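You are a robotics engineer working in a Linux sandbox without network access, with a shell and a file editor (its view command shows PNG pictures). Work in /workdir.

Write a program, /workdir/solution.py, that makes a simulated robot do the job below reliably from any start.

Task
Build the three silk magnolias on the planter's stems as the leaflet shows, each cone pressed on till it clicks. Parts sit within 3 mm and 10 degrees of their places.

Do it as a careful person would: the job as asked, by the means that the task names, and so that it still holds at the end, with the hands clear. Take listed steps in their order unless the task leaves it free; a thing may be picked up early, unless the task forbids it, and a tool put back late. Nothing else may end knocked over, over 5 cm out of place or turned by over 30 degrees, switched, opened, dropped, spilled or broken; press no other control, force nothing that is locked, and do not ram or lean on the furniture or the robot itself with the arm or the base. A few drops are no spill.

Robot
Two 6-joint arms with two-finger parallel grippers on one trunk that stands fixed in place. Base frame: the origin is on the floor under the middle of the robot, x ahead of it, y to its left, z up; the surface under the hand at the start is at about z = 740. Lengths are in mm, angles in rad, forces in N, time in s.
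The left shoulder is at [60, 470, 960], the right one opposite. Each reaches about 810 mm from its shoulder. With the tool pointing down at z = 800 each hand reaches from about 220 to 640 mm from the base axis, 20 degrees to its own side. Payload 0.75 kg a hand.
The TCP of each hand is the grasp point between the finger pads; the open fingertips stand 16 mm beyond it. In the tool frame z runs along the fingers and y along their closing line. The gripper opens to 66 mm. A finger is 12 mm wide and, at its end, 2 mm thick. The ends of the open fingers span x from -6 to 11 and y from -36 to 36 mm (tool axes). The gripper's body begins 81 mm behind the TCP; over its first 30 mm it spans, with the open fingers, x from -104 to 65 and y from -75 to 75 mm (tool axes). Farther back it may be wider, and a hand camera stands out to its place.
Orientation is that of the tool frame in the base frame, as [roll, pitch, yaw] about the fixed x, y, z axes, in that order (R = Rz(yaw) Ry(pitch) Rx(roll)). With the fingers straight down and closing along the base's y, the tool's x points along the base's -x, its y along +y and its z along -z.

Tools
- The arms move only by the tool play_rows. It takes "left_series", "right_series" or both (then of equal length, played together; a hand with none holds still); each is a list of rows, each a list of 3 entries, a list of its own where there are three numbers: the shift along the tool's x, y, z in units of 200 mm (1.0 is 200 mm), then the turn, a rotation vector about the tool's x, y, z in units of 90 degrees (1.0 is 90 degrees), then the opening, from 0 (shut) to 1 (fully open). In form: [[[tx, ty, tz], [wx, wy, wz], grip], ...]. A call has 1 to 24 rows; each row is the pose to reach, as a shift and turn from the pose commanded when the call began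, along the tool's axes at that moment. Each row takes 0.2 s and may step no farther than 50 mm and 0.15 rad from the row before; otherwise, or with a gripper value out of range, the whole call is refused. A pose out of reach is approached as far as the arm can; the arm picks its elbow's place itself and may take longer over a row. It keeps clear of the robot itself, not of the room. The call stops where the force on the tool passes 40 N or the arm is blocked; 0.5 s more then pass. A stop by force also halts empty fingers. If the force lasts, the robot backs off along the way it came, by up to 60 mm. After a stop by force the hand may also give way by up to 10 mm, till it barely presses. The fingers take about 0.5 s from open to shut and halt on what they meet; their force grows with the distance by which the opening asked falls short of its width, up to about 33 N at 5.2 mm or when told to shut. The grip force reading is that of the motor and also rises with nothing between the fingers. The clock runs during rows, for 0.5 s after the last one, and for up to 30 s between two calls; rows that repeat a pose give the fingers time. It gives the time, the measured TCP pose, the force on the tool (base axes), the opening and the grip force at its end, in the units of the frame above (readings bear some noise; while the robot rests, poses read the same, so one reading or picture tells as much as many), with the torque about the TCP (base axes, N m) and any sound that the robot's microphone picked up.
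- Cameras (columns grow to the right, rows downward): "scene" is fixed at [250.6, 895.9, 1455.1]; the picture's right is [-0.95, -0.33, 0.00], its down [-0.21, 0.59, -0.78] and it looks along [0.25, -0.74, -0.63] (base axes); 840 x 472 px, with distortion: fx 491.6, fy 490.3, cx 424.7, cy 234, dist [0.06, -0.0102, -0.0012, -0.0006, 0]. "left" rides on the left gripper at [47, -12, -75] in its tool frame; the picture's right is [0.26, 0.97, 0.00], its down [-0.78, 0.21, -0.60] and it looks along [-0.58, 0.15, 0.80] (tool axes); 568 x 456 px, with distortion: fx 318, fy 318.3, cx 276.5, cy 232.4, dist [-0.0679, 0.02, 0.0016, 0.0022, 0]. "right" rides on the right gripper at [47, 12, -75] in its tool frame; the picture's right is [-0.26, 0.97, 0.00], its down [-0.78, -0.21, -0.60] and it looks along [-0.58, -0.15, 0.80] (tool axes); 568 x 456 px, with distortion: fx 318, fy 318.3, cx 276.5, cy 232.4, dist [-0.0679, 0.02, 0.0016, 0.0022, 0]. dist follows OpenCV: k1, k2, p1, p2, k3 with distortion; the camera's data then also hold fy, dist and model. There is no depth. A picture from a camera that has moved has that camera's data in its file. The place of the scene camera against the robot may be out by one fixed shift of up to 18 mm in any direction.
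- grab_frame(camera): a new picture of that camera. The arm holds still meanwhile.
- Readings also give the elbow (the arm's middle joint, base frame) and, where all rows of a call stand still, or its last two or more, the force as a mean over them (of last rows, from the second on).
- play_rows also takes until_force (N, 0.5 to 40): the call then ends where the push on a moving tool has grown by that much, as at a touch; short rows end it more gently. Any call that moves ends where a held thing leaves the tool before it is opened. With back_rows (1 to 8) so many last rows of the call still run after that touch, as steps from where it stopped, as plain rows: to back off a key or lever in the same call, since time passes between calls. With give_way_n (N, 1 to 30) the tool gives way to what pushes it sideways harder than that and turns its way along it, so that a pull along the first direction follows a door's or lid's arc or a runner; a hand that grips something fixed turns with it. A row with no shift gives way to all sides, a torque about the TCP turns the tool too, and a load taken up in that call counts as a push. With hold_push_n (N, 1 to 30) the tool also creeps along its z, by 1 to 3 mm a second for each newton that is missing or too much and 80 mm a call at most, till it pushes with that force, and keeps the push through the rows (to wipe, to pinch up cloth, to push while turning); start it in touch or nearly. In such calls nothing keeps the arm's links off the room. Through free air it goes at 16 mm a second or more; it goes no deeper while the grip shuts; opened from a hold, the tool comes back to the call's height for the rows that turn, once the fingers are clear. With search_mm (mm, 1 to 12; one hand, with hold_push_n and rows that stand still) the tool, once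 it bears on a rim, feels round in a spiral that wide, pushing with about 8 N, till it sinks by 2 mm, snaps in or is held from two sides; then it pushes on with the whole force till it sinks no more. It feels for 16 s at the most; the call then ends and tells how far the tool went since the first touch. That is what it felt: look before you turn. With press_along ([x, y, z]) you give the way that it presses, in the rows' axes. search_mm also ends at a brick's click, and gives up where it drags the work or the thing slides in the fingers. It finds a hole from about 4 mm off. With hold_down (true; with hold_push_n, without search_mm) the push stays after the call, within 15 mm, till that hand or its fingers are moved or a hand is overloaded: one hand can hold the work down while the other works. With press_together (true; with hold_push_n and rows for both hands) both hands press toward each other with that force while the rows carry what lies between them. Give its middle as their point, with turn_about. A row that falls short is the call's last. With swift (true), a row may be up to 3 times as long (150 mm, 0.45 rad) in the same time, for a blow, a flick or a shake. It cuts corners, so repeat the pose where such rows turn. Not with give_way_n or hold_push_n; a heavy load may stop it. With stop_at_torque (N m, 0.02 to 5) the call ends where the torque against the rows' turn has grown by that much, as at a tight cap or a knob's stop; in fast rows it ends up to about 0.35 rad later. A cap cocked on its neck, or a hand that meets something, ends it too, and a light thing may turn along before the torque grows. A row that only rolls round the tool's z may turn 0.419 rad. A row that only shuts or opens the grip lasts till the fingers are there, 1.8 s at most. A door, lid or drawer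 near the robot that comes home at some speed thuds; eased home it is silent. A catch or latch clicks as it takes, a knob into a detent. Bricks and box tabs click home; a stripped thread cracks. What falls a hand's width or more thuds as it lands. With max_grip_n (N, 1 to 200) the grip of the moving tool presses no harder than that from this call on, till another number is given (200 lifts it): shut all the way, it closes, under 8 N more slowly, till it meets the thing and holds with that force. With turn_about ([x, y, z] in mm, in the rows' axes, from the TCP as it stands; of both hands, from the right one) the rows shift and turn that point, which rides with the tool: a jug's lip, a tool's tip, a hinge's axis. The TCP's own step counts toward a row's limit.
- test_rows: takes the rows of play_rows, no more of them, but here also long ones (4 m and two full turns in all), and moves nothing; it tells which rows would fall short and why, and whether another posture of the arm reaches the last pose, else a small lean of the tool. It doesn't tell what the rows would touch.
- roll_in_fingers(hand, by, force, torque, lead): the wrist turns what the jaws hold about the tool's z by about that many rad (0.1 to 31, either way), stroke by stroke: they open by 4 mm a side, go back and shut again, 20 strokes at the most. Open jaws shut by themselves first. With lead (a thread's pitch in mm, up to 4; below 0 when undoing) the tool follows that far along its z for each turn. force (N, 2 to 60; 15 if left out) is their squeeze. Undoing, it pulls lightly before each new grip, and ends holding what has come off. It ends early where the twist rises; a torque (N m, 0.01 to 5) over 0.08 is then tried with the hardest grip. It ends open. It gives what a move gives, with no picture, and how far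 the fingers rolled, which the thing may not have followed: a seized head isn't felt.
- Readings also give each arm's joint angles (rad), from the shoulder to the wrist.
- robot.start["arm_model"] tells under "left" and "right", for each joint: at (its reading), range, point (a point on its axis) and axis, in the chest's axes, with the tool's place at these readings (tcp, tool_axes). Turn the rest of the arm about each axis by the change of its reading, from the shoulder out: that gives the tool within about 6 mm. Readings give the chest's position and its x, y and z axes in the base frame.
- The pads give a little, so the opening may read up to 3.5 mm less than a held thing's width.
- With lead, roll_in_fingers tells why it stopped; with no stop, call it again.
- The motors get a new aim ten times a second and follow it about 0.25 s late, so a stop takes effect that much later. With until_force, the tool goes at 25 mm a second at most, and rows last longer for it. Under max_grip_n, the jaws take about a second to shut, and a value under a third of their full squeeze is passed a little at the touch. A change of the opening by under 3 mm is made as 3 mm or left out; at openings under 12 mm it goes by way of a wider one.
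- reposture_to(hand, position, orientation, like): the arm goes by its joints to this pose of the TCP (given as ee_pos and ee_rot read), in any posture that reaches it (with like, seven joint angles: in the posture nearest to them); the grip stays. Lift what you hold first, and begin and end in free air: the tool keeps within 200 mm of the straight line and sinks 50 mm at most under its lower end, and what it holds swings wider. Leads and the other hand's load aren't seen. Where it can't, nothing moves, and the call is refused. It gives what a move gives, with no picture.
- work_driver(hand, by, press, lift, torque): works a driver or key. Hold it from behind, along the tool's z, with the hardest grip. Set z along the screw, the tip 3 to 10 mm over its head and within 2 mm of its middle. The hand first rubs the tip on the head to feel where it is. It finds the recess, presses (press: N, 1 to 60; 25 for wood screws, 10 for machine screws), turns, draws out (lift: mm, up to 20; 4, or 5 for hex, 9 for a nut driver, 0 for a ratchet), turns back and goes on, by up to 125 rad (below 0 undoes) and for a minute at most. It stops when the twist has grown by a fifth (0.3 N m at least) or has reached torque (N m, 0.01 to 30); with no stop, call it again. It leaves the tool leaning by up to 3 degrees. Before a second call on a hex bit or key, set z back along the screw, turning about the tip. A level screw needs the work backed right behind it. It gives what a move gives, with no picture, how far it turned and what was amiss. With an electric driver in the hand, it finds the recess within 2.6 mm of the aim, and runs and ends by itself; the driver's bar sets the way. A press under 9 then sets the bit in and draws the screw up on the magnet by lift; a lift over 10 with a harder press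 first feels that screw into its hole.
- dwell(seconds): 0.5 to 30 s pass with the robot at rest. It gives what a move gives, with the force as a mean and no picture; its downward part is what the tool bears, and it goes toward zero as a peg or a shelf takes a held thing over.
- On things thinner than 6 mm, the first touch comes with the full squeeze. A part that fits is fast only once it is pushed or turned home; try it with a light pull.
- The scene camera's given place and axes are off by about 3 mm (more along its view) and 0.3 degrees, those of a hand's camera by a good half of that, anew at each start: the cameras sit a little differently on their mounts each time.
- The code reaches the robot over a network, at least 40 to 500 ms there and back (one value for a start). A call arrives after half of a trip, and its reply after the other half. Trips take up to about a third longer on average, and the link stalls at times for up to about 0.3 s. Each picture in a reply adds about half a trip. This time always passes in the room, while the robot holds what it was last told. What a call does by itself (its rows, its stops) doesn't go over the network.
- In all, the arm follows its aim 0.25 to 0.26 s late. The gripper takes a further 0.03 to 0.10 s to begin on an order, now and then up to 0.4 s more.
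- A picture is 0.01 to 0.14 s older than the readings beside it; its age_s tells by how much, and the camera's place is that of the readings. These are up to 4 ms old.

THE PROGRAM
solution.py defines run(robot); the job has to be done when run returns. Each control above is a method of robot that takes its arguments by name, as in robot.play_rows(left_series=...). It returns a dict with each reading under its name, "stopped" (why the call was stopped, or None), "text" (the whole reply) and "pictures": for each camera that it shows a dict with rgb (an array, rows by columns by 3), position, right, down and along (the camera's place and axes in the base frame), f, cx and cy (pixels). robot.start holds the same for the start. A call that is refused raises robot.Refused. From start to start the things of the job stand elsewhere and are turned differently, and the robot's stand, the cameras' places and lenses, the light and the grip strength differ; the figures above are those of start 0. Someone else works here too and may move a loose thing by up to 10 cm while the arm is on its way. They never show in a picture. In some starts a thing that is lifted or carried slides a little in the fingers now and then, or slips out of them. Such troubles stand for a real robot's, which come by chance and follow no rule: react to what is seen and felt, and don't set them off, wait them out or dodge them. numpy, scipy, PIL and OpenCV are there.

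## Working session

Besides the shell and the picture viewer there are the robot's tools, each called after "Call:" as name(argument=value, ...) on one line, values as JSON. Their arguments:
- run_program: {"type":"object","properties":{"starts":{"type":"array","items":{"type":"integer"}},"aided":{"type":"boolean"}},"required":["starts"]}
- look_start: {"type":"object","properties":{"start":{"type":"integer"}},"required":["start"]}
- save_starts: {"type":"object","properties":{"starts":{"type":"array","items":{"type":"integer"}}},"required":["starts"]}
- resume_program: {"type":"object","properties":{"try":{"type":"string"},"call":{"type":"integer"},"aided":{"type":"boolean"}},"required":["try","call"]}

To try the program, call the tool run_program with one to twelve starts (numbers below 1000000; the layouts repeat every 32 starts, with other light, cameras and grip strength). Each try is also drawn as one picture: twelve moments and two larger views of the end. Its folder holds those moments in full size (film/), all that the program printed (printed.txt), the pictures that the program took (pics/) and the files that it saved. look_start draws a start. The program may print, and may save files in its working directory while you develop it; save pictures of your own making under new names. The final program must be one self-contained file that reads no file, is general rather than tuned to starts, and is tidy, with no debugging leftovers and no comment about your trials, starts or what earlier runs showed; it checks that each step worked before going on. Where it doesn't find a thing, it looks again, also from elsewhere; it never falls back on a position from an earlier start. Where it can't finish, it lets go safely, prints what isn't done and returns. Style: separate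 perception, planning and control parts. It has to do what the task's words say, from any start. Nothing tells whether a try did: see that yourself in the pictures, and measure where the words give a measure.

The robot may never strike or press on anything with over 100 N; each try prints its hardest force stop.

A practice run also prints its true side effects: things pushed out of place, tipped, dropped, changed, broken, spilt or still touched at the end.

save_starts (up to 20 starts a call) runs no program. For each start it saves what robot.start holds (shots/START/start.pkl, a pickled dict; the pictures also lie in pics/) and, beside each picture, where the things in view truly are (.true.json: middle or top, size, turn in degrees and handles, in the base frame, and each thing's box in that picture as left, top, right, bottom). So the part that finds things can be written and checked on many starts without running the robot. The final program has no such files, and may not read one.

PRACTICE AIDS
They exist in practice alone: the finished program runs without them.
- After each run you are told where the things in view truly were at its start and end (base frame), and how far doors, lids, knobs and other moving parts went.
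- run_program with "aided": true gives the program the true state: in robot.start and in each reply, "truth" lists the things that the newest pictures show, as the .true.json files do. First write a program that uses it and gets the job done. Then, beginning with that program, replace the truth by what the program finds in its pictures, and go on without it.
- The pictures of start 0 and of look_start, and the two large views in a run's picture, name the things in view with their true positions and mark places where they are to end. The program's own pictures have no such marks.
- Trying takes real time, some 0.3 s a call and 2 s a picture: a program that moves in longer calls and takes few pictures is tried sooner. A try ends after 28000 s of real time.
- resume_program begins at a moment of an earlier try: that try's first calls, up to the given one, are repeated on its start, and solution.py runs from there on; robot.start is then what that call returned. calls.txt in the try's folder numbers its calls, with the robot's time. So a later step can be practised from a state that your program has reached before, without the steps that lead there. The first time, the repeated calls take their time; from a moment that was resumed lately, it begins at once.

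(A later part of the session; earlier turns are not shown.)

Call:
run_program(starts=[320,322,326,341,346,352,354,358,373,386,390,405])

```text
start 320: the program ran to its end; ended at 1036 s after 542 calls; force stops 0; side effects: none; picture: runs/044_start320/film.png
truly, at the start (base frame, mm): stem planter middle [612.0, 124.0, 847.0], turned 97.0 degrees; leaf pair middle [519.0, 245.0, 746.0], turned 89.0 degrees; wide petal ring middle [421.0, 450.0, 751.0], turned -94.0 degrees; narrow petal ring middle [391.0, -268.0, 756.0], turned -82.0 degrees; stamen ring middle [437.0, 128.0, 745.0], turned -171.0 degrees; leaf pair middle [590.0, -90.0, 746.0], turned -35.0 degrees; wide petal ring middle [369.0, 283.0, 751.0], turned 62.0 degrees; narrow petal ring middle [495.0, -246.0, 756.0], turned -7.0 degrees; stamen ring middle [398.0, 0.0, 745.0], turned -30.0 degrees; leaf pair middle [714.0, -250.0, 746.0], turned -125.0 degrees; wide petal ring middle [588.0, 424.0, 751.0], turned -160.0 degrees; narrow petal ring middle [399.0, -101.0, 756.0], turned -52.0 degrees; stamen ring middle [508.0, 130.0, 745.0], turned -80.0 degrees; flower cone middle [394.0, -187.0, 748.0], turned 179.0 degrees; flower cone middle [394.0, 140.0, 748.0], turned -50.0 degrees; flower cone middle [302.0, -269.0, 748.0], turned 89.0 degrees
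truly, at the end (base frame, mm): stem planter middle [593.0, 151.0, 847.0], turned 72.0 degrees; leaf pair middle [631.0, 269.0, 861.0], turned 72.0 degrees; wide petal ring middle [633.0, 269.0, 878.0], turned 11.0 degrees; narrow petal ring middle [632.0, 270.0, 895.0], turned 10.0 degrees; stamen ring middle [555.0, 33.0, 896.0], turned -179.0 degrees; leaf pair middle [593.0, 151.0, 906.0], turned -110.0 degrees; wide petal ring middle [592.0, 149.0, 923.0], turned -110.0 degrees; narrow petal ring middle [592.0, 152.0, 940.0], turned 130.0 degrees; stamen ring middle [631.0, 269.0, 896.0], turned -8.0 degrees; leaf pair middle [554.0, 34.0, 861.0], turned -109.0 degrees; wide petal ring middle [554.0, 32.0, 878.0], turned -109.0 degrees; narrow petal ring middle [556.0, 34.0, 895.0], turned 13.0 degrees; stamen ring middle [593.0, 151.0, 941.0], turned -124.0 degrees; flower cone middle [593.0, 151.0, 959.0], turned 96.0 degrees; flower cone middle [631.0, 269.0, 914.0], turned 126.0 degrees; flower cone middle [554.0, 33.0, 914.0], turned -121.0 degrees

start 322: the program ran to its end; ended at 1161 s after 579 calls; force stops 0; side effects: none; picture: runs/044_start322/film.png
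truly, at the start (base frame, mm): stem planter middle [519.0, -52.0, 847.0], turned -94.0 degrees; leaf pair middle [654.0, 104.0, 746.0], turned -66.0 degrees; wide petal ring middle [344.0, 343.0, 751.0], turned -84.0 degrees; narrow petal ring middle [336.0, -279.0, 756.0], turned -61.0 degrees; stamen ring middle [416.0, -102.0, 745.0], turned -79.0 degrees; leaf pair middle [498.0, -279.0, 746.0], turned 6.0 degrees; wide petal ring middle [358.0, 182.0, 751.0], turned -57.0 degrees; narrow petal ring middle [484.0, -410.0, 756.0], turned -114.0 degrees; stamen ring middle [289.0, -74.0, 745.0], turned 174.0 degrees; leaf pair middle [647.0, -254.0, 746.0], turned 103.0 degrees; wide petal ring middle [537.0, 202.0, 751.0], turned -172.0 degrees; narrow petal ring middle [316.0, -165.0, 756.0], turned 78.0 degrees; stamen ring middle [355.0, 78.0, 745.0], turned -78.0 degrees; flower cone middle [628.0, -35.0, 748.0], turned -147.0 degrees; flower cone middle [360.0, 12.0, 748.0], turned -30.0 degrees; flower cone middle [409.0, -47.0, 748.0], turned -73.0 degrees
truly, at the end (base frame, mm): stem planter middle [531.0, -38.0, 847.0], turned -97.0 degrees; leaf pair middle [545.0, 84.0, 861.0], turned -97.0 degrees; wide petal ring middle [547.0, 85.0, 878.0], turned 23.0 degrees; narrow petal ring middle [515.0, -162.0, 895.0], turned -101.0 degrees; stamen ring middle [530.0, -38.0, 941.0], turned -51.0 degrees; leaf pair middle [515.0, -161.0, 861.0], turned -101.0 degrees; wide petal ring middle [529.0, -37.0, 923.0], turned 142.0 degrees; narrow petal ring middle [529.0, -37.0, 940.0], turned 142.0 degrees; stamen ring middle [515.0, -161.0, 896.0], turned -39.0 degrees; leaf pair middle [530.0, -38.0, 906.0], turned 82.0 degrees; wide petal ring middle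 [515.0, -162.0, 878.0], turned -101.0 degrees; narrow petal ring middle [544.0, 85.0, 895.0], turned 143.0 degrees; stamen ring middle [545.0, 84.0, 896.0], turned -172.0 degrees; flower cone middle [515.0, -162.0, 914.0], turned -55.0 degrees; flower cone middle [531.0, -38.0, 959.0], turned 150.0 degrees; flower cone middle [546.0, 85.0, 914.0], turned 75.0 degrees

start 326: the program ran to its end; ended at 1141 s after 625 calls; force stops 0; side effects: none; picture: runs/044_start326/film.png
truly, at the start (base frame, mm): stem planter middle [523.0, 117.0, 847.0], turned 91.0 degrees; leaf pair middle [629.0, 257.0, 746.0], turned 119.0 degrees; wide petal ring middle [388.0, 446.0, 751.0], turned 89.0 degrees; narrow petal ring middle [378.0, -180.0, 756.0], turned 22.0 degrees; stamen ring middle [446.0, -12.0, 745.0], turned -35.0 degrees; leaf pair middle [521.0, -124.0, 746.0], turned 100.0 degrees; wide petal ring middle [362.0, 296.0, 751.0], turned -9.0 degrees; narrow petal ring middle [726.0, -260.0, 756.0], turned -74.0 degrees; stamen ring middle [306.0, -10.0, 745.0], turned -28.0 degrees; leaf pair middle [626.0, -208.0, 746.0], turned -84.0 degrees; wide petal ring middle [546.0, 433.0, 751.0], turned -8.0 degrees; narrow petal ring middle [407.0, 159.0, 756.0], turned -156.0 degrees; stamen ring middle [430.0, 37.0, 745.0], turned 98.0 degrees; flower cone middle [385.0, -17.0, 748.0], turned 117.0 degrees; flower cone middle [619.0, 52.0, 748.0], turned -30.0 degrees; flower cone middle [447.0, -285.0, 748.0], turned -41.0 degrees
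truly, at the end (base frame, mm): stem planter middle [529.0, 97.0, 847.0], turned 82.0 degrees; leaf pair middle [544.0, 220.0, 861.0], turned 86.0 degrees; wide petal ring middle [543.0, 221.0, 878.0], turned 144.0 degrees; narrow petal ring middle [512.0, -26.0, 895.0], turned -99.0 degrees; stamen ring middle [512.0, -25.0, 896.0], turned 66.0 degrees; leaf pair middle [512.0, -25.0, 861.0], turned 82.0 degrees; wide petal ring middle [530.0, 98.0, 923.0], turned 23.0 degrees; narrow petal ring middle [528.0, 96.0, 940.0], turned -97.0 degrees; stamen ring middle [528.0, 97.0, 941.0], turned 15.0 degrees; leaf pair middle [528.0, 97.0, 906.0], turned -97.0 degrees; wide petal ring middle [513.0, -25.0, 878.0], turned 21.0 degrees; narrow petal ring middle [543.0, 220.0, 895.0], turned 144.0 degrees; stamen ring middle [544.0, 220.0, 896.0], turned 76.0 degrees; flower cone middle [545.0, 220.0, 914.0], turned 1.0 degrees; flower cone middle [529.0, 97.0, 959.0], turned -160.0 degrees; flower cone middle [512.0, -26.0, 914.0], turned -109.0 degrees
46 the hand has met something on its way down

start 341: the program ran to its end; ended at 1271 s after 633 calls; force stops 0; side effects: none; picture: runs/044_start341/film.png
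truly, at the start (base frame, mm): stem planter middle [536.0, 74.0, 847.0], turned -93.0 degrees; leaf pair middle [606.0, 299.0, 746.0], turned -40.0 degrees; wide petal ring middle [398.0, 428.0, 751.0], turned -98.0 degrees; narrow petal ring middle [325.0, -276.0, 756.0], turned -95.0 degrees; stamen ring middle [335.0, 57.0, 745.0], turned 82.0 degrees; leaf pair middle [645.0, 43.0, 746.0], turned -102.0 degrees; wide petal ring middle [370.0, 230.0, 751.0], turned -132.0 degrees; narrow petal ring middle [568.0, -261.0, 756.0], turned 93.0 degrees; stamen ring middle [288.0, -129.0, 745.0], turned 64.0 degrees; leaf pair middle [410.0, -261.0, 746.0], turned -90.0 degrees; wide petal ring middle [545.0, 435.0, 751.0], turned -95.0 degrees; narrow petal ring middle [371.0, -128.0, 756.0], turned 154.0 degrees; stamen ring middle [317.0, 110.0, 745.0], turned -97.0 degrees; flower cone middle [405.0, -2.0, 748.0], turned -38.0 degrees; flower cone middle [713.0, -190.0, 748.0], turned 5.0 degrees; flower cone middle [544.0, -109.0, 748.0], turned -36.0 degrees
truly, at the end (base frame, mm): stem planter middle [540.0, 107.0, 847.0], turned -93.0 degrees; leaf pair middle [547.0, 231.0, 861.0], turned -93.0 degrees; wide petal ring middle [548.0, 231.0, 878.0], turned 25.0 degrees; narrow petal ring middle [531.0, -15.0, 895.0], turned 143.0 degrees; stamen ring middle [539.0, 108.0, 941.0], turned 11.0 degrees; leaf pair middle [539.0, 107.0, 906.0], turned -95.0 degrees; wide petal ring middle [538.0, 108.0, 923.0], turned 145.0 degrees; narrow petal ring middle [538.0, 108.0, 940.0], turned 143.0 degrees; stamen ring middle [532.0, -16.0, 896.0], turned -101.0 degrees; leaf pair middle [532.0, -16.0, 861.0], turned 84.0 degrees; wide petal ring middle [531.0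, -15.0, 878.0], turned 143.0 degrees; narrow petal ring middle [546.0, 231.0, 895.0], turned 148.0 degrees; stamen ring middle [547.0, 231.0, 896.0], turned 111.0 degrees; flower cone middle [540.0, 107.0, 959.0], turned -116.0 degrees; flower cone middle [533.0, -16.0, 914.0], turned 158.0 degrees; flower cone middle [547.0, 231.0, 914.0], turned 86.0 degrees
487 the cone or its neighbours lie otherwise than planned

start 346: the program ran to its end; ended at 927 s after 521 calls; force stops 0; side effects: none; picture: runs/044_start346/film.png
truly, at the start (base frame, mm): stem planter middle [583.0, 117.0, 847.0], turned 112.0 degrees; leaf pair middle [509.0, 307.0, 746.0], turned -5.0 degrees; wide petal ring middle [406.0, 445.0, 751.0], turned -88.0 degrees; narrow petal ring middle [361.0, -285.0, 756.0], turned 130.0 degrees; stamen ring middle [285.0, -120.0, 745.0], turned 153.0 degrees; leaf pair middle [491.0, -124.0, 746.0], turned -64.0 degrees; wide petal ring middle [310.0, 212.0, 751.0], turned 113.0 degrees; narrow petal ring middle [531.0, -299.0, 756.0], turned -104.0 degrees; stamen ring middle [345.0, -120.0, 745.0], turned 56.0 degrees; leaf pair middle [681.0, -192.0, 746.0], turned -79.0 degrees; wide petal ring middle [548.0, 425.0, 751.0], turned 150.0 degrees; narrow petal ring middle [378.0, -22.0, 756.0], turned -82.0 degrees; stamen ring middle [300.0, 1.0, 745.0], turned 29.0 degrees; flower cone middle [437.0, 152.0, 748.0], turned 89.0 degrees; flower cone middle [590.0, -83.0, 748.0], turned -6.0 degrees; flower cone middle [441.0, 106.0, 748.0], turned -147.0 degrees
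truly, at the end (base frame, mm): stem planter middle [558.0, 132.0, 847.0], turned 86.0 degrees; leaf pair middle [566.0, 255.0, 861.0], turned 86.0 degrees; wide petal ring middle [568.0, 257.0, 878.0], turned 24.0 degrees; narrow petal ring middle [550.0, 8.0, 895.0], turned -91.0 degrees; stamen ring middle [550.0, 9.0, 896.0], turned -26.0 degrees; leaf pair middle [550.0, 9.0, 861.0], turned -94.0 degrees; wide petal ring middle [557.0, 130.0, 923.0], turned -92.0 degrees; narrow petal ring middle [558.0, 131.0, 940.0], turned -92.0 degrees; stamen ring middle [558.0, 132.0, 941.0], turned 79.0 degrees; leaf pair middle [557.0, 132.0, 906.0], turned 88.0 degrees; wide petal ring middle [550.0, 7.0, 878.0], turned -94.0 degrees; narrow petal ring middle [566.0, 255.0, 895.0], turned -97.0 degrees; stamen ring middle [566.0, 256.0, 896.0], turned 113.0 degrees; flower cone middle [558.0, 132.0, 959.0], turned 173.0 degrees; flower cone middle [550.0, 9.0, 914.0], turned -137.0 degrees; flower cone middle [566.0, 256.0, 914.0], turned 85.0 degrees

start 352: the program ran to its end; ended at 1181 s after 665 calls; force stops 0; side effects: none; picture: runs/044_start352/film.png
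truly, at the start (base frame, mm): stem planter middle [612.0, 124.0, 847.0], turned 97.0 degrees; leaf pair middle [519.0, 245.0, 746.0], turned 89.0 degrees; wide petal ring middle [421.0, 450.0, 751.0], turned -94.0 degrees; narrow petal ring middle [391.0, -268.0, 756.0], turned -82.0 degrees; stamen ring middle [437.0, 128.0, 745.0], turned -171.0 degrees; leaf pair middle [590.0, -90.0, 746.0], turned -35.0 degrees; wide petal ring middle [369.0, 283.0, 751.0], turned 62.0 degrees; narrow petal ring middle [495.0, -246.0, 756.0], turned -7.0 degrees; stamen ring middle [398.0, 0.0, 745.0], turned -30.0 degrees; leaf pair middle [714.0, -250.0, 746.0], turned -125.0 degrees; wide petal ring middle [588.0, 424.0, 751.0], turned -160.0 degrees; narrow petal ring middle [399.0, -101.0, 756.0], turned -52.0 degrees; stamen ring middle [508.0, 130.0, 745.0], turned -80.0 degrees; flower cone middle [394.0, -187.0, 748.0], turned 179.0 degrees; flower cone middle [394.0, 140.0, 748.0], turned -50.0 degrees; flower cone middle [302.0, -269.0, 748.0], turned 89.0 degrees
truly, at the end (base frame, mm): stem planter middle [581.0, 97.0, 847.0], turned 74.0 degrees; leaf pair middle [616.0, 216.0, 861.0], turned 73.0 degrees; wide petal ring middle [618.0, 217.0, 878.0], turned 12.0 degrees; narrow petal ring middle [618.0, 217.0, 895.0], turned 13.0 degrees; stamen ring middle [547.0, -22.0, 896.0], turned 175.0 degrees; leaf pair middle [582.0, 97.0, 906.0], turned 74.0 degrees; wide petal ring middle [581.0, 96.0, 923.0], turned -106.0 degrees; narrow petal ring middle [580.0, 98.0, 940.0], turned 131.0 degrees; stamen ring middle [616.0, 216.0, 896.0], turned -12.0 degrees; leaf pair middle [546.0, -22.0, 861.0], turned -106.0 degrees; wide petal ring middle [546.0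, -23.0, 878.0], turned -106.0 degrees; narrow petal ring middle [548.0, -22.0, 895.0], turned 15.0 degrees; stamen ring middle [581.0, 97.0, 941.0], turned -118.0 degrees; flower cone middle [581.0, 97.0, 959.0], turned 141.0 degrees; flower cone middle [616.0, 216.0, 914.0], turned 121.0 degrees; flower cone middle [546.0, -22.0, 914.0], turned -109.0 degrees

start 354: the program ran to its end; ended at 1045 s after 544 calls; force stops 0; side effects: none; picture: runs/044_start354/film.png
truly, at the start (base frame, mm): stem planter middle [519.0, -52.0, 847.0], turned -94.0 degrees; leaf pair middle [654.0, 104.0, 746.0], turned -66.0 degrees; wide petal ring middle [344.0, 343.0, 751.0], turned -84.0 degrees; narrow petal ring middle [336.0, -279.0, 756.0], turned -61.0 degrees; stamen ring middle [416.0, -102.0, 745.0], turned -79.0 degrees; leaf pair middle [498.0, -279.0, 746.0], turned 6.0 degrees; wide petal ring middle [358.0, 182.0, 751.0], turned -57.0 degrees; narrow petal ring middle [484.0, -410.0, 756.0], turned -114.0 degrees; stamen ring middle [289.0, -74.0, 745.0], turned 174.0 degrees; leaf pair middle [647.0, -254.0, 746.0], turned 103.0 degrees; wide petal ring middle [537.0, 202.0, 751.0], turned -172.0 degrees; narrow petal ring middle [316.0, -165.0, 756.0], turned 78.0 degrees; stamen ring middle [355.0, 78.0, 745.0], turned -78.0 degrees; flower cone middle [628.0, -35.0, 748.0], turned -147.0 degrees; flower cone middle [360.0, 12.0, 748.0], turned -30.0 degrees; flower cone middle [409.0, -47.0, 748.0], turned -73.0 degrees
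truly, at the end (base frame, mm): stem planter middle [542.0, -32.0, 847.0], turned -93.0 degrees; leaf pair middle [547.0, 91.0, 861.0], turned 86.0 degrees; wide petal ring middle [549.0, 92.0, 878.0], turned 26.0 degrees; narrow petal ring middle [535.0, -155.0, 895.0], turned 145.0 degrees; stamen ring middle [536.0, -156.0, 896.0], turned -56.0 degrees; leaf pair middle [536.0, -156.0, 861.0], turned -94.0 degrees; wide petal ring middle [540.0, -31.0, 923.0], turned 145.0 degrees; narrow petal ring middle [540.0, -32.0, 940.0], turned 145.0 degrees; stamen ring middle [541.0, -32.0, 941.0], turned 17.0 degrees; leaf pair middle [541.0, -32.0, 906.0], turned 86.0 degrees; wide petal ring middle [535.0, -157.0, 878.0], turned -94.0 degrees; narrow petal ring middle [546.0, 92.0, 895.0], turned 146.0 degrees; stamen ring middle [547.0, 91.0, 896.0], turned -168.0 degrees; flower cone middle [536.0, -156.0, 914.0], turned -5.0 degrees; flower cone middle [547.0, 92.0, 914.0], turned 126.0 degrees; flower cone middle [542.0, -32.0, 959.0], turned -122.0 degrees

start 358: the program ran to its end; ended at 1097 s after 631 calls; force stops 0; side effects: none; picture: runs/044_start358/film.png
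truly, at the start (base frame, mm): stem planter middle [523.0, 117.0, 847.0], turned 91.0 degrees; leaf pair middle [629.0, 257.0, 746.0], turned 119.0 degrees; wide petal ring middle [388.0, 446.0, 751.0], turned 89.0 degrees; narrow petal ring middle [378.0, -180.0, 756.0], turned 22.0 degrees; stamen ring middle [446.0, -12.0, 745.0], turned -35.0 degrees; leaf pair middle [521.0, -124.0, 746.0], turned 100.0 degrees; wide petal ring middle [362.0, 296.0, 751.0], turned -9.0 degrees; narrow petal ring middle [726.0, -260.0, 756.0], turned -74.0 degrees; stamen ring middle [306.0, -10.0, 745.0], turned -28.0 degrees; leaf pair middle [626.0, -208.0, 746.0], turned -84.0 degrees; wide petal ring middle [546.0, 433.0, 751.0], turned -8.0 degrees; narrow petal ring middle [407.0, 159.0, 756.0], turned -156.0 degrees; stamen ring middle [430.0, 37.0, 745.0], turned 98.0 degrees; flower cone middle [385.0, -17.0, 748.0], turned 117.0 degrees; flower cone middle [619.0, 52.0, 748.0], turned -30.0 degrees; flower cone middle [447.0, -285.0, 748.0], turned -41.0 degrees
truly, at the end (base frame, mm): stem planter middle [526.0, 112.0, 847.0], turned 93.0 degrees; leaf pair middle [519.0, 235.0, 861.0], turned 98.0 degrees; wide petal ring middle [517.0, 236.0, 878.0], turned 157.0 degrees; narrow petal ring middle [533.0, -12.0, 895.0], turned -89.0 degrees; stamen ring middle [533.0, -11.0, 896.0], turned -4.0 degrees; leaf pair middle [533.0, -11.0, 861.0], turned 93.0 degrees; wide petal ring middle [527.0, 113.0, 923.0], turned 34.0 degrees; narrow petal ring middle [526.0, 111.0, 940.0], turned -85.0 degrees; stamen ring middle [519.0, 235.0, 896.0], turned 19.0 degrees; leaf pair middle [526.0, 112.0, 906.0], turned -88.0 degrees; wide petal ring middle [534.0, -10.0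, 878.0], turned 33.0 degrees; narrow petal ring middle [520.0, 236.0, 895.0], turned 40.0 degrees; stamen ring middle [526.0, 112.0, 941.0], turned 73.0 degrees; flower cone middle [519.0, 236.0, 914.0], turned 72.0 degrees; flower cone middle [526.0, 112.0, 959.0], turned -176.0 degrees; flower cone middle [533.0, -12.0, 914.0], turned -82.0 degrees

start 373: the program ran to its end; ended at 1316 s after 607 calls; force stops 0; side effects: none; picture: runs/044_start373/film.png
truly, at the start (base frame, mm): stem planter middle [536.0, 74.0, 847.0], turned -93.0 degrees; leaf pair middle [606.0, 299.0, 746.0], turned -40.0 degrees; wide petal ring middle [398.0, 428.0, 751.0], turned -98.0 degrees; narrow petal ring middle [325.0, -277.0, 756.0], turned -95.0 degrees; stamen ring middle [335.0, 57.0, 745.0], turned 82.0 degrees; leaf pair middle [645.0, 42.0, 746.0], turned -102.0 degrees; wide petal ring middle [370.0, 230.0, 751.0], turned -132.0 degrees; narrow petal ring middle [568.0, -261.0, 756.0], turned 93.0 degrees; stamen ring middle [288.0, -129.0, 745.0], turned 64.0 degrees; leaf pair middle [410.0, -261.0, 746.0], turned -90.0 degrees; wide petal ring middle [545.0, 435.0, 751.0], turned -95.0 degrees; narrow petal ring middle [371.0, -128.0, 756.0], turned 154.0 degrees; stamen ring middle [317.0, 110.0, 745.0], turned -97.0 degrees; flower cone middle [405.0, -2.0, 748.0], turned -38.0 degrees; flower cone middle [713.0, -190.0, 748.0], turned 5.0 degrees; flower cone middle [544.0, -110.0, 748.0], turned -37.0 degrees
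truly, at the end (base frame, mm): stem planter middle [540.0, 110.0, 847.0], turned -93.0 degrees; leaf pair middle [545.0, 233.0, 861.0], turned -93.0 degrees; wide petal ring middle [547.0, 234.0, 878.0], turned 28.0 degrees; narrow petal ring middle [532.0, -13.0, 895.0], turned 142.0 degrees; stamen ring middle [539.0, 110.0, 941.0], turned 12.0 degrees; leaf pair middle [539.0, 110.0, 906.0], turned -91.0 degrees; wide petal ring middle [538.0, 111.0, 923.0], turned 147.0 degrees; narrow petal ring middle [538.0, 110.0, 940.0], turned 147.0 degrees; stamen ring middle [534.0, -13.0, 896.0], turned -100.0 degrees; leaf pair middle [533.0, -13.0, 861.0], turned 87.0 degrees; wide petal ring middle [532.0, -12.0, 878.0], turned 142.0 degrees; narrow petal ring middle [544.0, 234.0, 895.0], turned 150.0 degrees; stamen ring middle [545.0, 233.0, 896.0], turned 111.0 degrees; flower cone middle [540.0, 110.0, 959.0], turned -116.0 degrees; flower cone middle [534.0, -14.0, 914.0], turned 158.0 degrees; flower cone middle [546.0, 234.0, 914.0], turned 41.0 degrees
274 the narrow petal ring isn't where it was

start 386: the program ran to its end; ended at 1071 s after 614 calls; force stops 0; side effects: none; picture: runs/044_start386/film.png
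truly, at the start (base frame, mm): stem planter middle [519.0, -53.0, 847.0], turned -94.0 degrees; leaf pair middle [654.0, 103.0, 746.0], turned -66.0 degrees; wide petal ring middle [344.0, 343.0, 751.0], turned -84.0 degrees; narrow petal ring middle [336.0, -279.0, 756.0], turned -61.0 degrees; stamen ring middle [416.0, -102.0, 745.0], turned -79.0 degrees; leaf pair middle [498.0, -279.0, 746.0], turned 6.0 degrees; wide petal ring middle [358.0, 182.0, 751.0], turned -57.0 degrees; narrow petal ring middle [484.0, -410.0, 756.0], turned -114.0 degrees; stamen ring middle [289.0, -75.0, 745.0], turned 174.0 degrees; leaf pair middle [647.0, -254.0, 746.0], turned 103.0 degrees; wide petal ring middle [537.0, 202.0, 751.0], turned -172.0 degrees; narrow petal ring middle [316.0, -165.0, 756.0], turned 78.0 degrees; stamen ring middle [355.0, 78.0, 745.0], turned -78.0 degrees; flower cone middle [628.0, -36.0, 748.0], turned -147.0 degrees; flower cone middle [360.0, 12.0, 748.0], turned -30.0 degrees; flower cone middle [409.0, -47.0, 748.0], turned -73.0 degrees
truly, at the end (base frame, mm): stem planter middle [534.0, -33.0, 847.0], turned -94.0 degrees; leaf pair middle [542.0, 91.0, 861.0], turned 86.0 degrees; wide petal ring middle [543.0, 91.0, 878.0], turned 24.0 degrees; narrow petal ring middle [525.0, -155.0, 895.0], turned 143.0 degrees; stamen ring middle [526.0, -156.0, 896.0], turned -57.0 degrees; leaf pair middle [526.0, -156.0, 861.0], turned -96.0 degrees; wide petal ring middle [532.0, -31.0, 923.0], turned 143.0 degrees; narrow petal ring middle [533.0, -32.0, 940.0], turned 143.0 degrees; stamen ring middle [534.0, -32.0, 941.0], turned 14.0 degrees; leaf pair middle [534.0, -32.0, 906.0], turned 85.0 degrees; wide petal ring middle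 [526.0, -157.0, 878.0], turned -95.0 degrees; narrow petal ring middle [541.0, 91.0, 895.0], turned 144.0 degrees; stamen ring middle [542.0, 91.0, 896.0], turned -162.0 degrees; flower cone middle [526.0, -156.0, 914.0], turned -49.0 degrees; flower cone middle [542.0, 91.0, 914.0], turned 80.0 degrees; flower cone middle [534.0, -33.0, 959.0], turned -122.0 degrees
105 the cone or its neighbours lie otherwise than planned
107 the cone or its neighbours lie otherwise than planned

start 390: the program ran to its end; ended at 1370 s after 614 calls; force stops 0; side effects: none; picture: runs/044_start390/film.png
truly, at the start (base frame, mm): stem planter middle [523.0, 117.0, 847.0], turned 91.0 degrees; leaf pair middle [629.0, 257.0, 746.0], turned 119.0 degrees; wide petal ring middle [388.0, 446.0, 751.0], turned 89.0 degrees; narrow petal ring middle [378.0, -180.0, 756.0], turned 22.0 degrees; stamen ring middle [446.0, -12.0, 745.0], turned -35.0 degrees; leaf pair middle [521.0, -124.0, 746.0], turned 100.0 degrees; wide petal ring middle [362.0, 296.0, 751.0], turned -9.0 degrees; narrow petal ring middle [726.0, -260.0, 756.0], turned -74.0 degrees; stamen ring middle [306.0, -10.0, 745.0], turned -28.0 degrees; leaf pair middle [626.0, -208.0, 746.0], turned -84.0 degrees; wide petal ring middle [546.0, 433.0, 751.0], turned -8.0 degrees; narrow petal ring middle [407.0, 159.0, 756.0], turned -156.0 degrees; stamen ring middle [430.0, 37.0, 745.0], turned 98.0 degrees; flower cone middle [385.0, -17.0, 748.0], turned 117.0 degrees; flower cone middle [619.0, 52.0, 748.0], turned -30.0 degrees; flower cone middle [447.0, -285.0, 748.0], turned -41.0 degrees
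truly, at the end (base frame, mm): stem planter middle [526.0, 99.0, 847.0], turned 81.0 degrees; leaf pair middle [545.0, 221.0, 861.0], turned 83.0 degrees; wide petal ring middle [543.0, 222.0, 878.0], turned 143.0 degrees; narrow petal ring middle [507.0, -24.0, 895.0], turned -98.0 degrees; stamen ring middle [526.0, 99.0, 941.0], turned -98.0 degrees; leaf pair middle [507.0, -23.0, 861.0], turned 82.0 degrees; wide petal ring middle [528.0, 99.0, 923.0], turned 21.0 degrees; narrow petal ring middle [526.0, 98.0, 940.0], turned -98.0 degrees; stamen ring middle [507.0, -23.0, 896.0], turned -116.0 degrees; leaf pair middle [526.0, 99.0, 906.0], turned -97.0 degrees; wide petal ring middle [509.0, -22.0, 878.0], turned 21.0 degrees; narrow petal ring middle [546.0, 222.0, 895.0], turned 26.0 degrees; stamen ring middle [545.0, 221.0, 896.0], turned 61.0 degrees; flower cone middle [545.0, 222.0, 914.0], turned -3.0 degrees; flower cone middle [526.0, 99.0, 959.0], turned -159.0 degrees; flower cone middle [508.0, -23.0, 914.0], turned -104.0 degrees
136 the fingers missed the stamen ring
140 the stamen ring isn't where it was

start 405: the program ran to its end; ended at 1159 s after 612 calls; force stops 0; side effects: none; picture: runs/044_start405/film.png
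truly, at the start (base frame, mm): stem planter middle [536.0, 74.0, 847.0], turned -93.0 degrees; leaf pair middle [606.0, 299.0, 746.0], turned -40.0 degrees; wide petal ring middle [398.0, 428.0, 751.0], turned -98.0 degrees; narrow petal ring middle [325.0, -277.0, 756.0], turned -95.0 degrees; stamen ring middle [335.0, 57.0, 745.0], turned 82.0 degrees; leaf pair middle [645.0, 42.0, 746.0], turned -102.0 degrees; wide petal ring middle [370.0, 230.0, 751.0], turned -132.0 degrees; narrow petal ring middle [568.0, -261.0, 756.0], turned 93.0 degrees; stamen ring middle [288.0, -129.0, 745.0], turned 64.0 degrees; leaf pair middle [410.0, -261.0, 746.0], turned -90.0 degrees; wide petal ring middle [545.0, 435.0, 751.0], turned -95.0 degrees; narrow petal ring middle [371.0, -128.0, 756.0], turned 154.0 degrees; stamen ring middle [317.0, 110.0, 745.0], turned -97.0 degrees; flower cone middle [405.0, -2.0, 748.0], turned -38.0 degrees; flower cone middle [713.0, -190.0, 748.0], turned 5.0 degrees; flower cone middle [544.0, -110.0, 748.0], turned -37.0 degrees
truly, at the end (base frame, mm): stem planter middle [541.0, 108.0, 847.0], turned -94.0 degrees; leaf pair middle [548.0, 232.0, 861.0], turned -95.0 degrees; wide petal ring middle [549.0, 232.0, 878.0], turned 25.0 degrees; narrow petal ring middle [531.0, -14.0, 895.0], turned 144.0 degrees; stamen ring middle [540.0, 109.0, 941.0], turned 11.0 degrees; leaf pair middle [540.0, 109.0, 906.0], turned -93.0 degrees; wide petal ring middle [539.0, 109.0, 923.0], turned 146.0 degrees; narrow petal ring middle [539.0, 109.0, 940.0], turned 145.0 degrees; stamen ring middle [533.0, -15.0, 896.0], turned -101.0 degrees; leaf pair middle [533.0, -15.0, 861.0], turned 89.0 degrees; wide petal ring middle [531.0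, -14.0, 878.0], turned 144.0 degrees; narrow petal ring middle [547.0, 232.0, 895.0], turned 149.0 degrees; stamen ring middle [548.0, 232.0, 896.0], turned 112.0 degrees; flower cone middle [541.0, 108.0, 959.0], turned -171.0 degrees; flower cone middle [548.0, 232.0, 914.0], turned 38.0 degrees; flower cone middle [533.0, -15.0, 914.0], turned 158.0 degrees
98 the cone isn't where it was
```

```bash
cd /workdir; for s in 320 322 326 341 346 352 354 358 373 386 390 405; do echo "== $s"; grep -h "SHIFT\|NUDGE\|nudged\|planter \|EVENT.*stop" runs/044_start$s/notes.txt | cut -c1-150 | tail -6; done; echo; for s in 358 326 390 373; do echo "== $s"; grep -h "MOVE.*-> [-01]* [0-9.]*$\|  turn" runs/044_start$s/notes.txt | grep -v "cone\|stamen" | awk '/MOVE/{printf "\n%s %s %s -> %s:", $4,$5,$6,$(NF-1)} /turn/{printf " %s",$5}' | head -12; echo; done
```

```text
== 320
42 67 planter 18 [609.8  127.4   -1.45] 1322 0.84 []
42 67 SHIFT left -1 [33.54 25.29 -0.  ] [609.8  127.4   -1.45] [627.17 151.76  -1.58] stroke [ 0.08  0.06 -0.1  -0.1  -0.01  0.16]
71 161 planter 4 [628.97 158.38  -1.59] 526 0.87 []
71 161 SHIFT left 1 [-75.99   1.12   0.  ] [628.97 158.38  -1.59] [587.49 154.07  -1.87] stroke [-0.11 -0.16  0.32  0.17  0.14 -0.25]
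97 226 planter 4 [590.37 154.58  -1.88] 528 0.89 []
== 322
83 212 planter 4 [491.07 -19.37  -1.89] 561 0.88 []
98 268 SHIFT right 1 [-26.56   8.87   0.  ] [491.07 -19.37  -1.89] [476.71 -15.31  -2.  ] stroke [ 0.05 -0.05  0.08 -0.01 -0.04  0.05]
127 322 planter 4 [477.56 -16.44  -1.99] 542 0.86 []
560 1110 NUDGE right [ 48.22 -21.66   0.  ] [426.5  -26.39 780.  ] [477.56 -16.44  -1.99] [520.13 -50.66  -1.64]
567 1128   nudged [526.8  -38.56  -1.99]
578 1156 planter 4 [531.41 -36.31  -1.69] 202 0.80 []
== 326
113 270 planter 4 [470.28  93.1   -1.11] 561 0.88 []
145 341 SHIFT right 1 [-37.53 -18.86   0.  ] [470.28  93.1   -1.11] [450.9   81.63  -1.26] stroke [ 0.04 -0.12  0.22 -0.16 -0.03  0.2 ]
171 391 planter 4 [454.13  80.65  -1.26] 554 0.88 []
607 1097 NUDGE left [73.05 23.67  0.  ] [404.45  96.09 780.  ] [454.13  80.65  -1.26] [523.47 115.76  -1.55]
615 1116   nudged [529.64 105.12  -1.26]
624 1136 planter 4 [528.73  96.28  -1.7 ] 249 0.87 []
== 341
71 171 planter 4 [510.64 100.89  -1.85] 542 0.85 []
72 184 SHIFT left -1 [-55.83  15.73  -0.  ] [510.64 100.89  -1.85] [481.35 112.17  -1.63] stroke [-0.04 -0.16  0.25  0.07 -0.08 -0.11]
99 238 planter 4 [482.89 111.14  -1.63] 551 0.87 []
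614 1214 NUDGE left [54.82 -3.37  0.  ] [440.26 110.35 780.  ] [482.89 111.14  -1.63] [535.65  74.2   -1.61]
621 1233   nudged [538.32 107.73  -1.63]
632 1266 planter 4 [538.47 108.5   -1.62] 162 0.56 []
== 346
42 59 planter 18 [580.35 118.6   -1.19] 1280 0.81 []
42 59 SHIFT left -1 [26.02 32.97 -0.  ] [580.35 118.6   -1.19] [590.97 146.58  -1.32] stroke [ 0.09  0.02 -0.03 -0.06 -0.02  0.13]
69 135 planter 4 [592.05 146.32  -1.34] 565 0.91 []
69 135 SHIFT left 1 [-73.96 -17.5    0.  ] [592.05 146.32  -1.34] [552.88 131.99  -1.62] stroke [-0.13 -0.11  0.22  0.08  0.14 -0.17]
96 217 planter 4 [554.86 133.67  -1.63] 550 0.90 []
== 352
42 66 planter 18 [609.63 127.33  -1.45] 1342 0.86 []
42 66 SHIFT left -1 [33.54 25.27 -0.  ] [609.63 127.33  -1.45] [627.   151.69  -1.58] stroke [ 0.08  0.06 -0.1  -0.1  -0.01  0.16]
70 156 planter 4 [626.96 151.52  -1.58] 534 0.89 []
70 156 SHIFT left 1 [-83.4  -47.55   0.  ] [626.96 151.52  -1.58] [577.47  99.06  -1.85] stroke [-0.18 -0.06  0.12 -0.04  0.17 -0.06]
101 246 planter 4 [579.04 100.3   -1.85] 504 0.83 []
== 354
42 63 planter 18 [520.26 -50.57  -1.64] 1164 0.87 []
70 179 SHIFT right 1 [-79.64  53.61   0.  ] [520.26 -50.57  -1.64] [481.96  -7.14  -1.98] stroke [ 0.21 -0.11  0.18 -0.09 -0.13  0.24]
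98 266 planter 4 [482.19 -10.29  -1.98] 577 0.90 []
525 999 NUDGE right [ 46.75 -20.13   0.  ] [431.29 -21.05 780.  ] [482.19 -10.29  -1.98] [520.26 -50.57  -1.64]
532 1016   nudged [529.32 -30.59  -1.98]
543 1042 planter 4 [542.43 -30.43  -1.61] 213 0.85 []
== 358
85 188 planter 4 [483.04 116.47  -1.26] 540 0.87 []
118 269 SHIFT right 1 [-55.2  -17.81   0.  ] [483.04 116.47  -1.26] [454.19 104.09  -1.48] stroke [ 0.07 -0.15  0.27 -0.29 -0.03  0.35]
147 328 planter 4 [457.57 103.59  -1.47] 547 0.85 []
612 1049 NUDGE left [66.39  6.53  0.  ] [414.23 110.02 780.  ] [457.57 103.59  -1.47] [523.4  115.71  -1.55]
620 1067   nudged [524.56 110.18  -1.47]
630 1092 planter 4 [526.42 110.89  -1.51] 257 0.84 []
== 373
70 176 planter 4 [511.58 102.28  -1.84] 537 0.86 []
70 176 SHIFT left -1 [-55.93  15.37  -0.  ] [511.58 102.28  -1.84] [482.21 113.38  -1.62] stroke [-0.04 -0.16  0.25  0.07 -0.08 -0.11]
98 241 planter 4 [482.53 112.4   -1.62] 552 0.90 []
588 1256 NUDGE left [54.68 -2.5   0.  ] [440.04 113.62 780.  ] [482.53 112.4   -1.62] [535.54  73.49  -1.61]
595 1276   nudged [538.22 109.85  -1.62]
606 1310 planter 4 [538.16 109.97  -1.61] 204 0.73 []
== 386
42 58 planter 18 [520.1  -50.85  -1.64] 1141 0.85 []
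72 173 SHIFT right 1 [-79.61  53.65   0.  ] [520.1  -50.85  -1.64] [481.81  -7.4   -1.99] stroke [ 0.21 -0.11  0.18 -0.09 -0.13  0.24]
102 258 planter 4 [482.05 -11.39  -1.97] 542 0.85 []
595 1025 NUDGE right [ 46.43 -19.76   0.  ] [431.19 -22.35 780.  ] [482.05 -11.39  -1.97] [520.1  -50.85  -1.64]
602 1041   nudged [530.07 -31.84  -1.97]
613 1066 planter 4 [535.02 -30.72  -1.63] 216 0.84 []
== 390
107 287 planter 4 [468.29  97.68  -1.1 ] 531 0.83 []
144 388 SHIFT right 1 [-37.44 -19.03   0.  ] [468.29  97.68  -1.1 ] [448.97  86.12  -1.26] stroke [ 0.04 -0.12  0.22 -0.15 -0.03  0.2 ]
171 455 planter 4 [449.56  84.03  -1.28] 551 0.86 []
596 1322 NUDGE left [76.46 23.17  0.  ] [400.19 100.41 780.  ] [449.56  84.03  -1.28] [523.45 115.69  -1.55]
604 1344   nudged [526.8  107.44  -1.28]
613 1365 planter 4 [526.74  98.49  -1.72] 245 0.86 []
== 405
71 159 planter 4 [510.25 101.44  -1.85] 482 0.78 []
71 159 SHIFT left -1 [-55.78  15.89  -0.  ] [510.25 101.44  -1.85] [480.99 112.8   -1.63] stroke [-0.04 -0.16  0.25  0.07 -0.08 -0.11]
96 217 planter 4 [482.19 111.79  -1.63] 521 0.83 []
593 1104 NUDGE left [55.25 -3.38  0.  ] [439.58 111.22 780.  ] [482.19 111.79  -1.63] [535.3   73.37  -1.61]
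600 1122   nudged [538.65 108.33  -1.63]
611 1153 planter 4 [539.4  108.35  -1.63] 230 0.79 []

== 358

leaf pair [629. -> -1: -5 0
leaf pair [ -> 1: 1
leaf pair [ -> 0: -1
wide petal ring -> -1: -3
wide petal ring -> 1: 2
pink wide petal -> 0: -1
narrow petal ring -> 1: 0
narrow petal ring -> -1: 3
pink narrow petal -> 0: 1 0 0 0
== 326

leaf pair [ -> 1: 0
leaf pair [629. -> -1: 0
leaf pair [ -> 0: 0
wide petal ring -> -1: -2
wide petal ring -> 1: -1
pink wide petal -> 0: 0
narrow petal ring -> 1: 0
narrow petal ring -> -1: -1
pink narrow petal -> 0: -1 0 0 0
== 390

leaf pair [ -> 1: -1
leaf pair [629. -> -1: -1
leaf pair [ -> 0: 0
wide petal ring -> -1: -3
wide petal ring -> 1: -1
pink wide petal -> 0: -1
narrow petal ring -> 1: 0
narrow petal ring -> -1: 0
pink narrow petal -> 0: -1 0 0 0
== 373

leaf pair [ -> 1: 2
leaf pair [604. -> -1: 0
leaf pair [607. -> 0: 1
wide petal ring -> -1: -2
wide petal ring -> 1: 0
pink wide petal -> 0: -1
narrow petal ring -> 1:
narrow petal ring -> 1: 0
narrow petal ring -> -1: 0
pink narrow petal -> 0: 2 0 0 0
```

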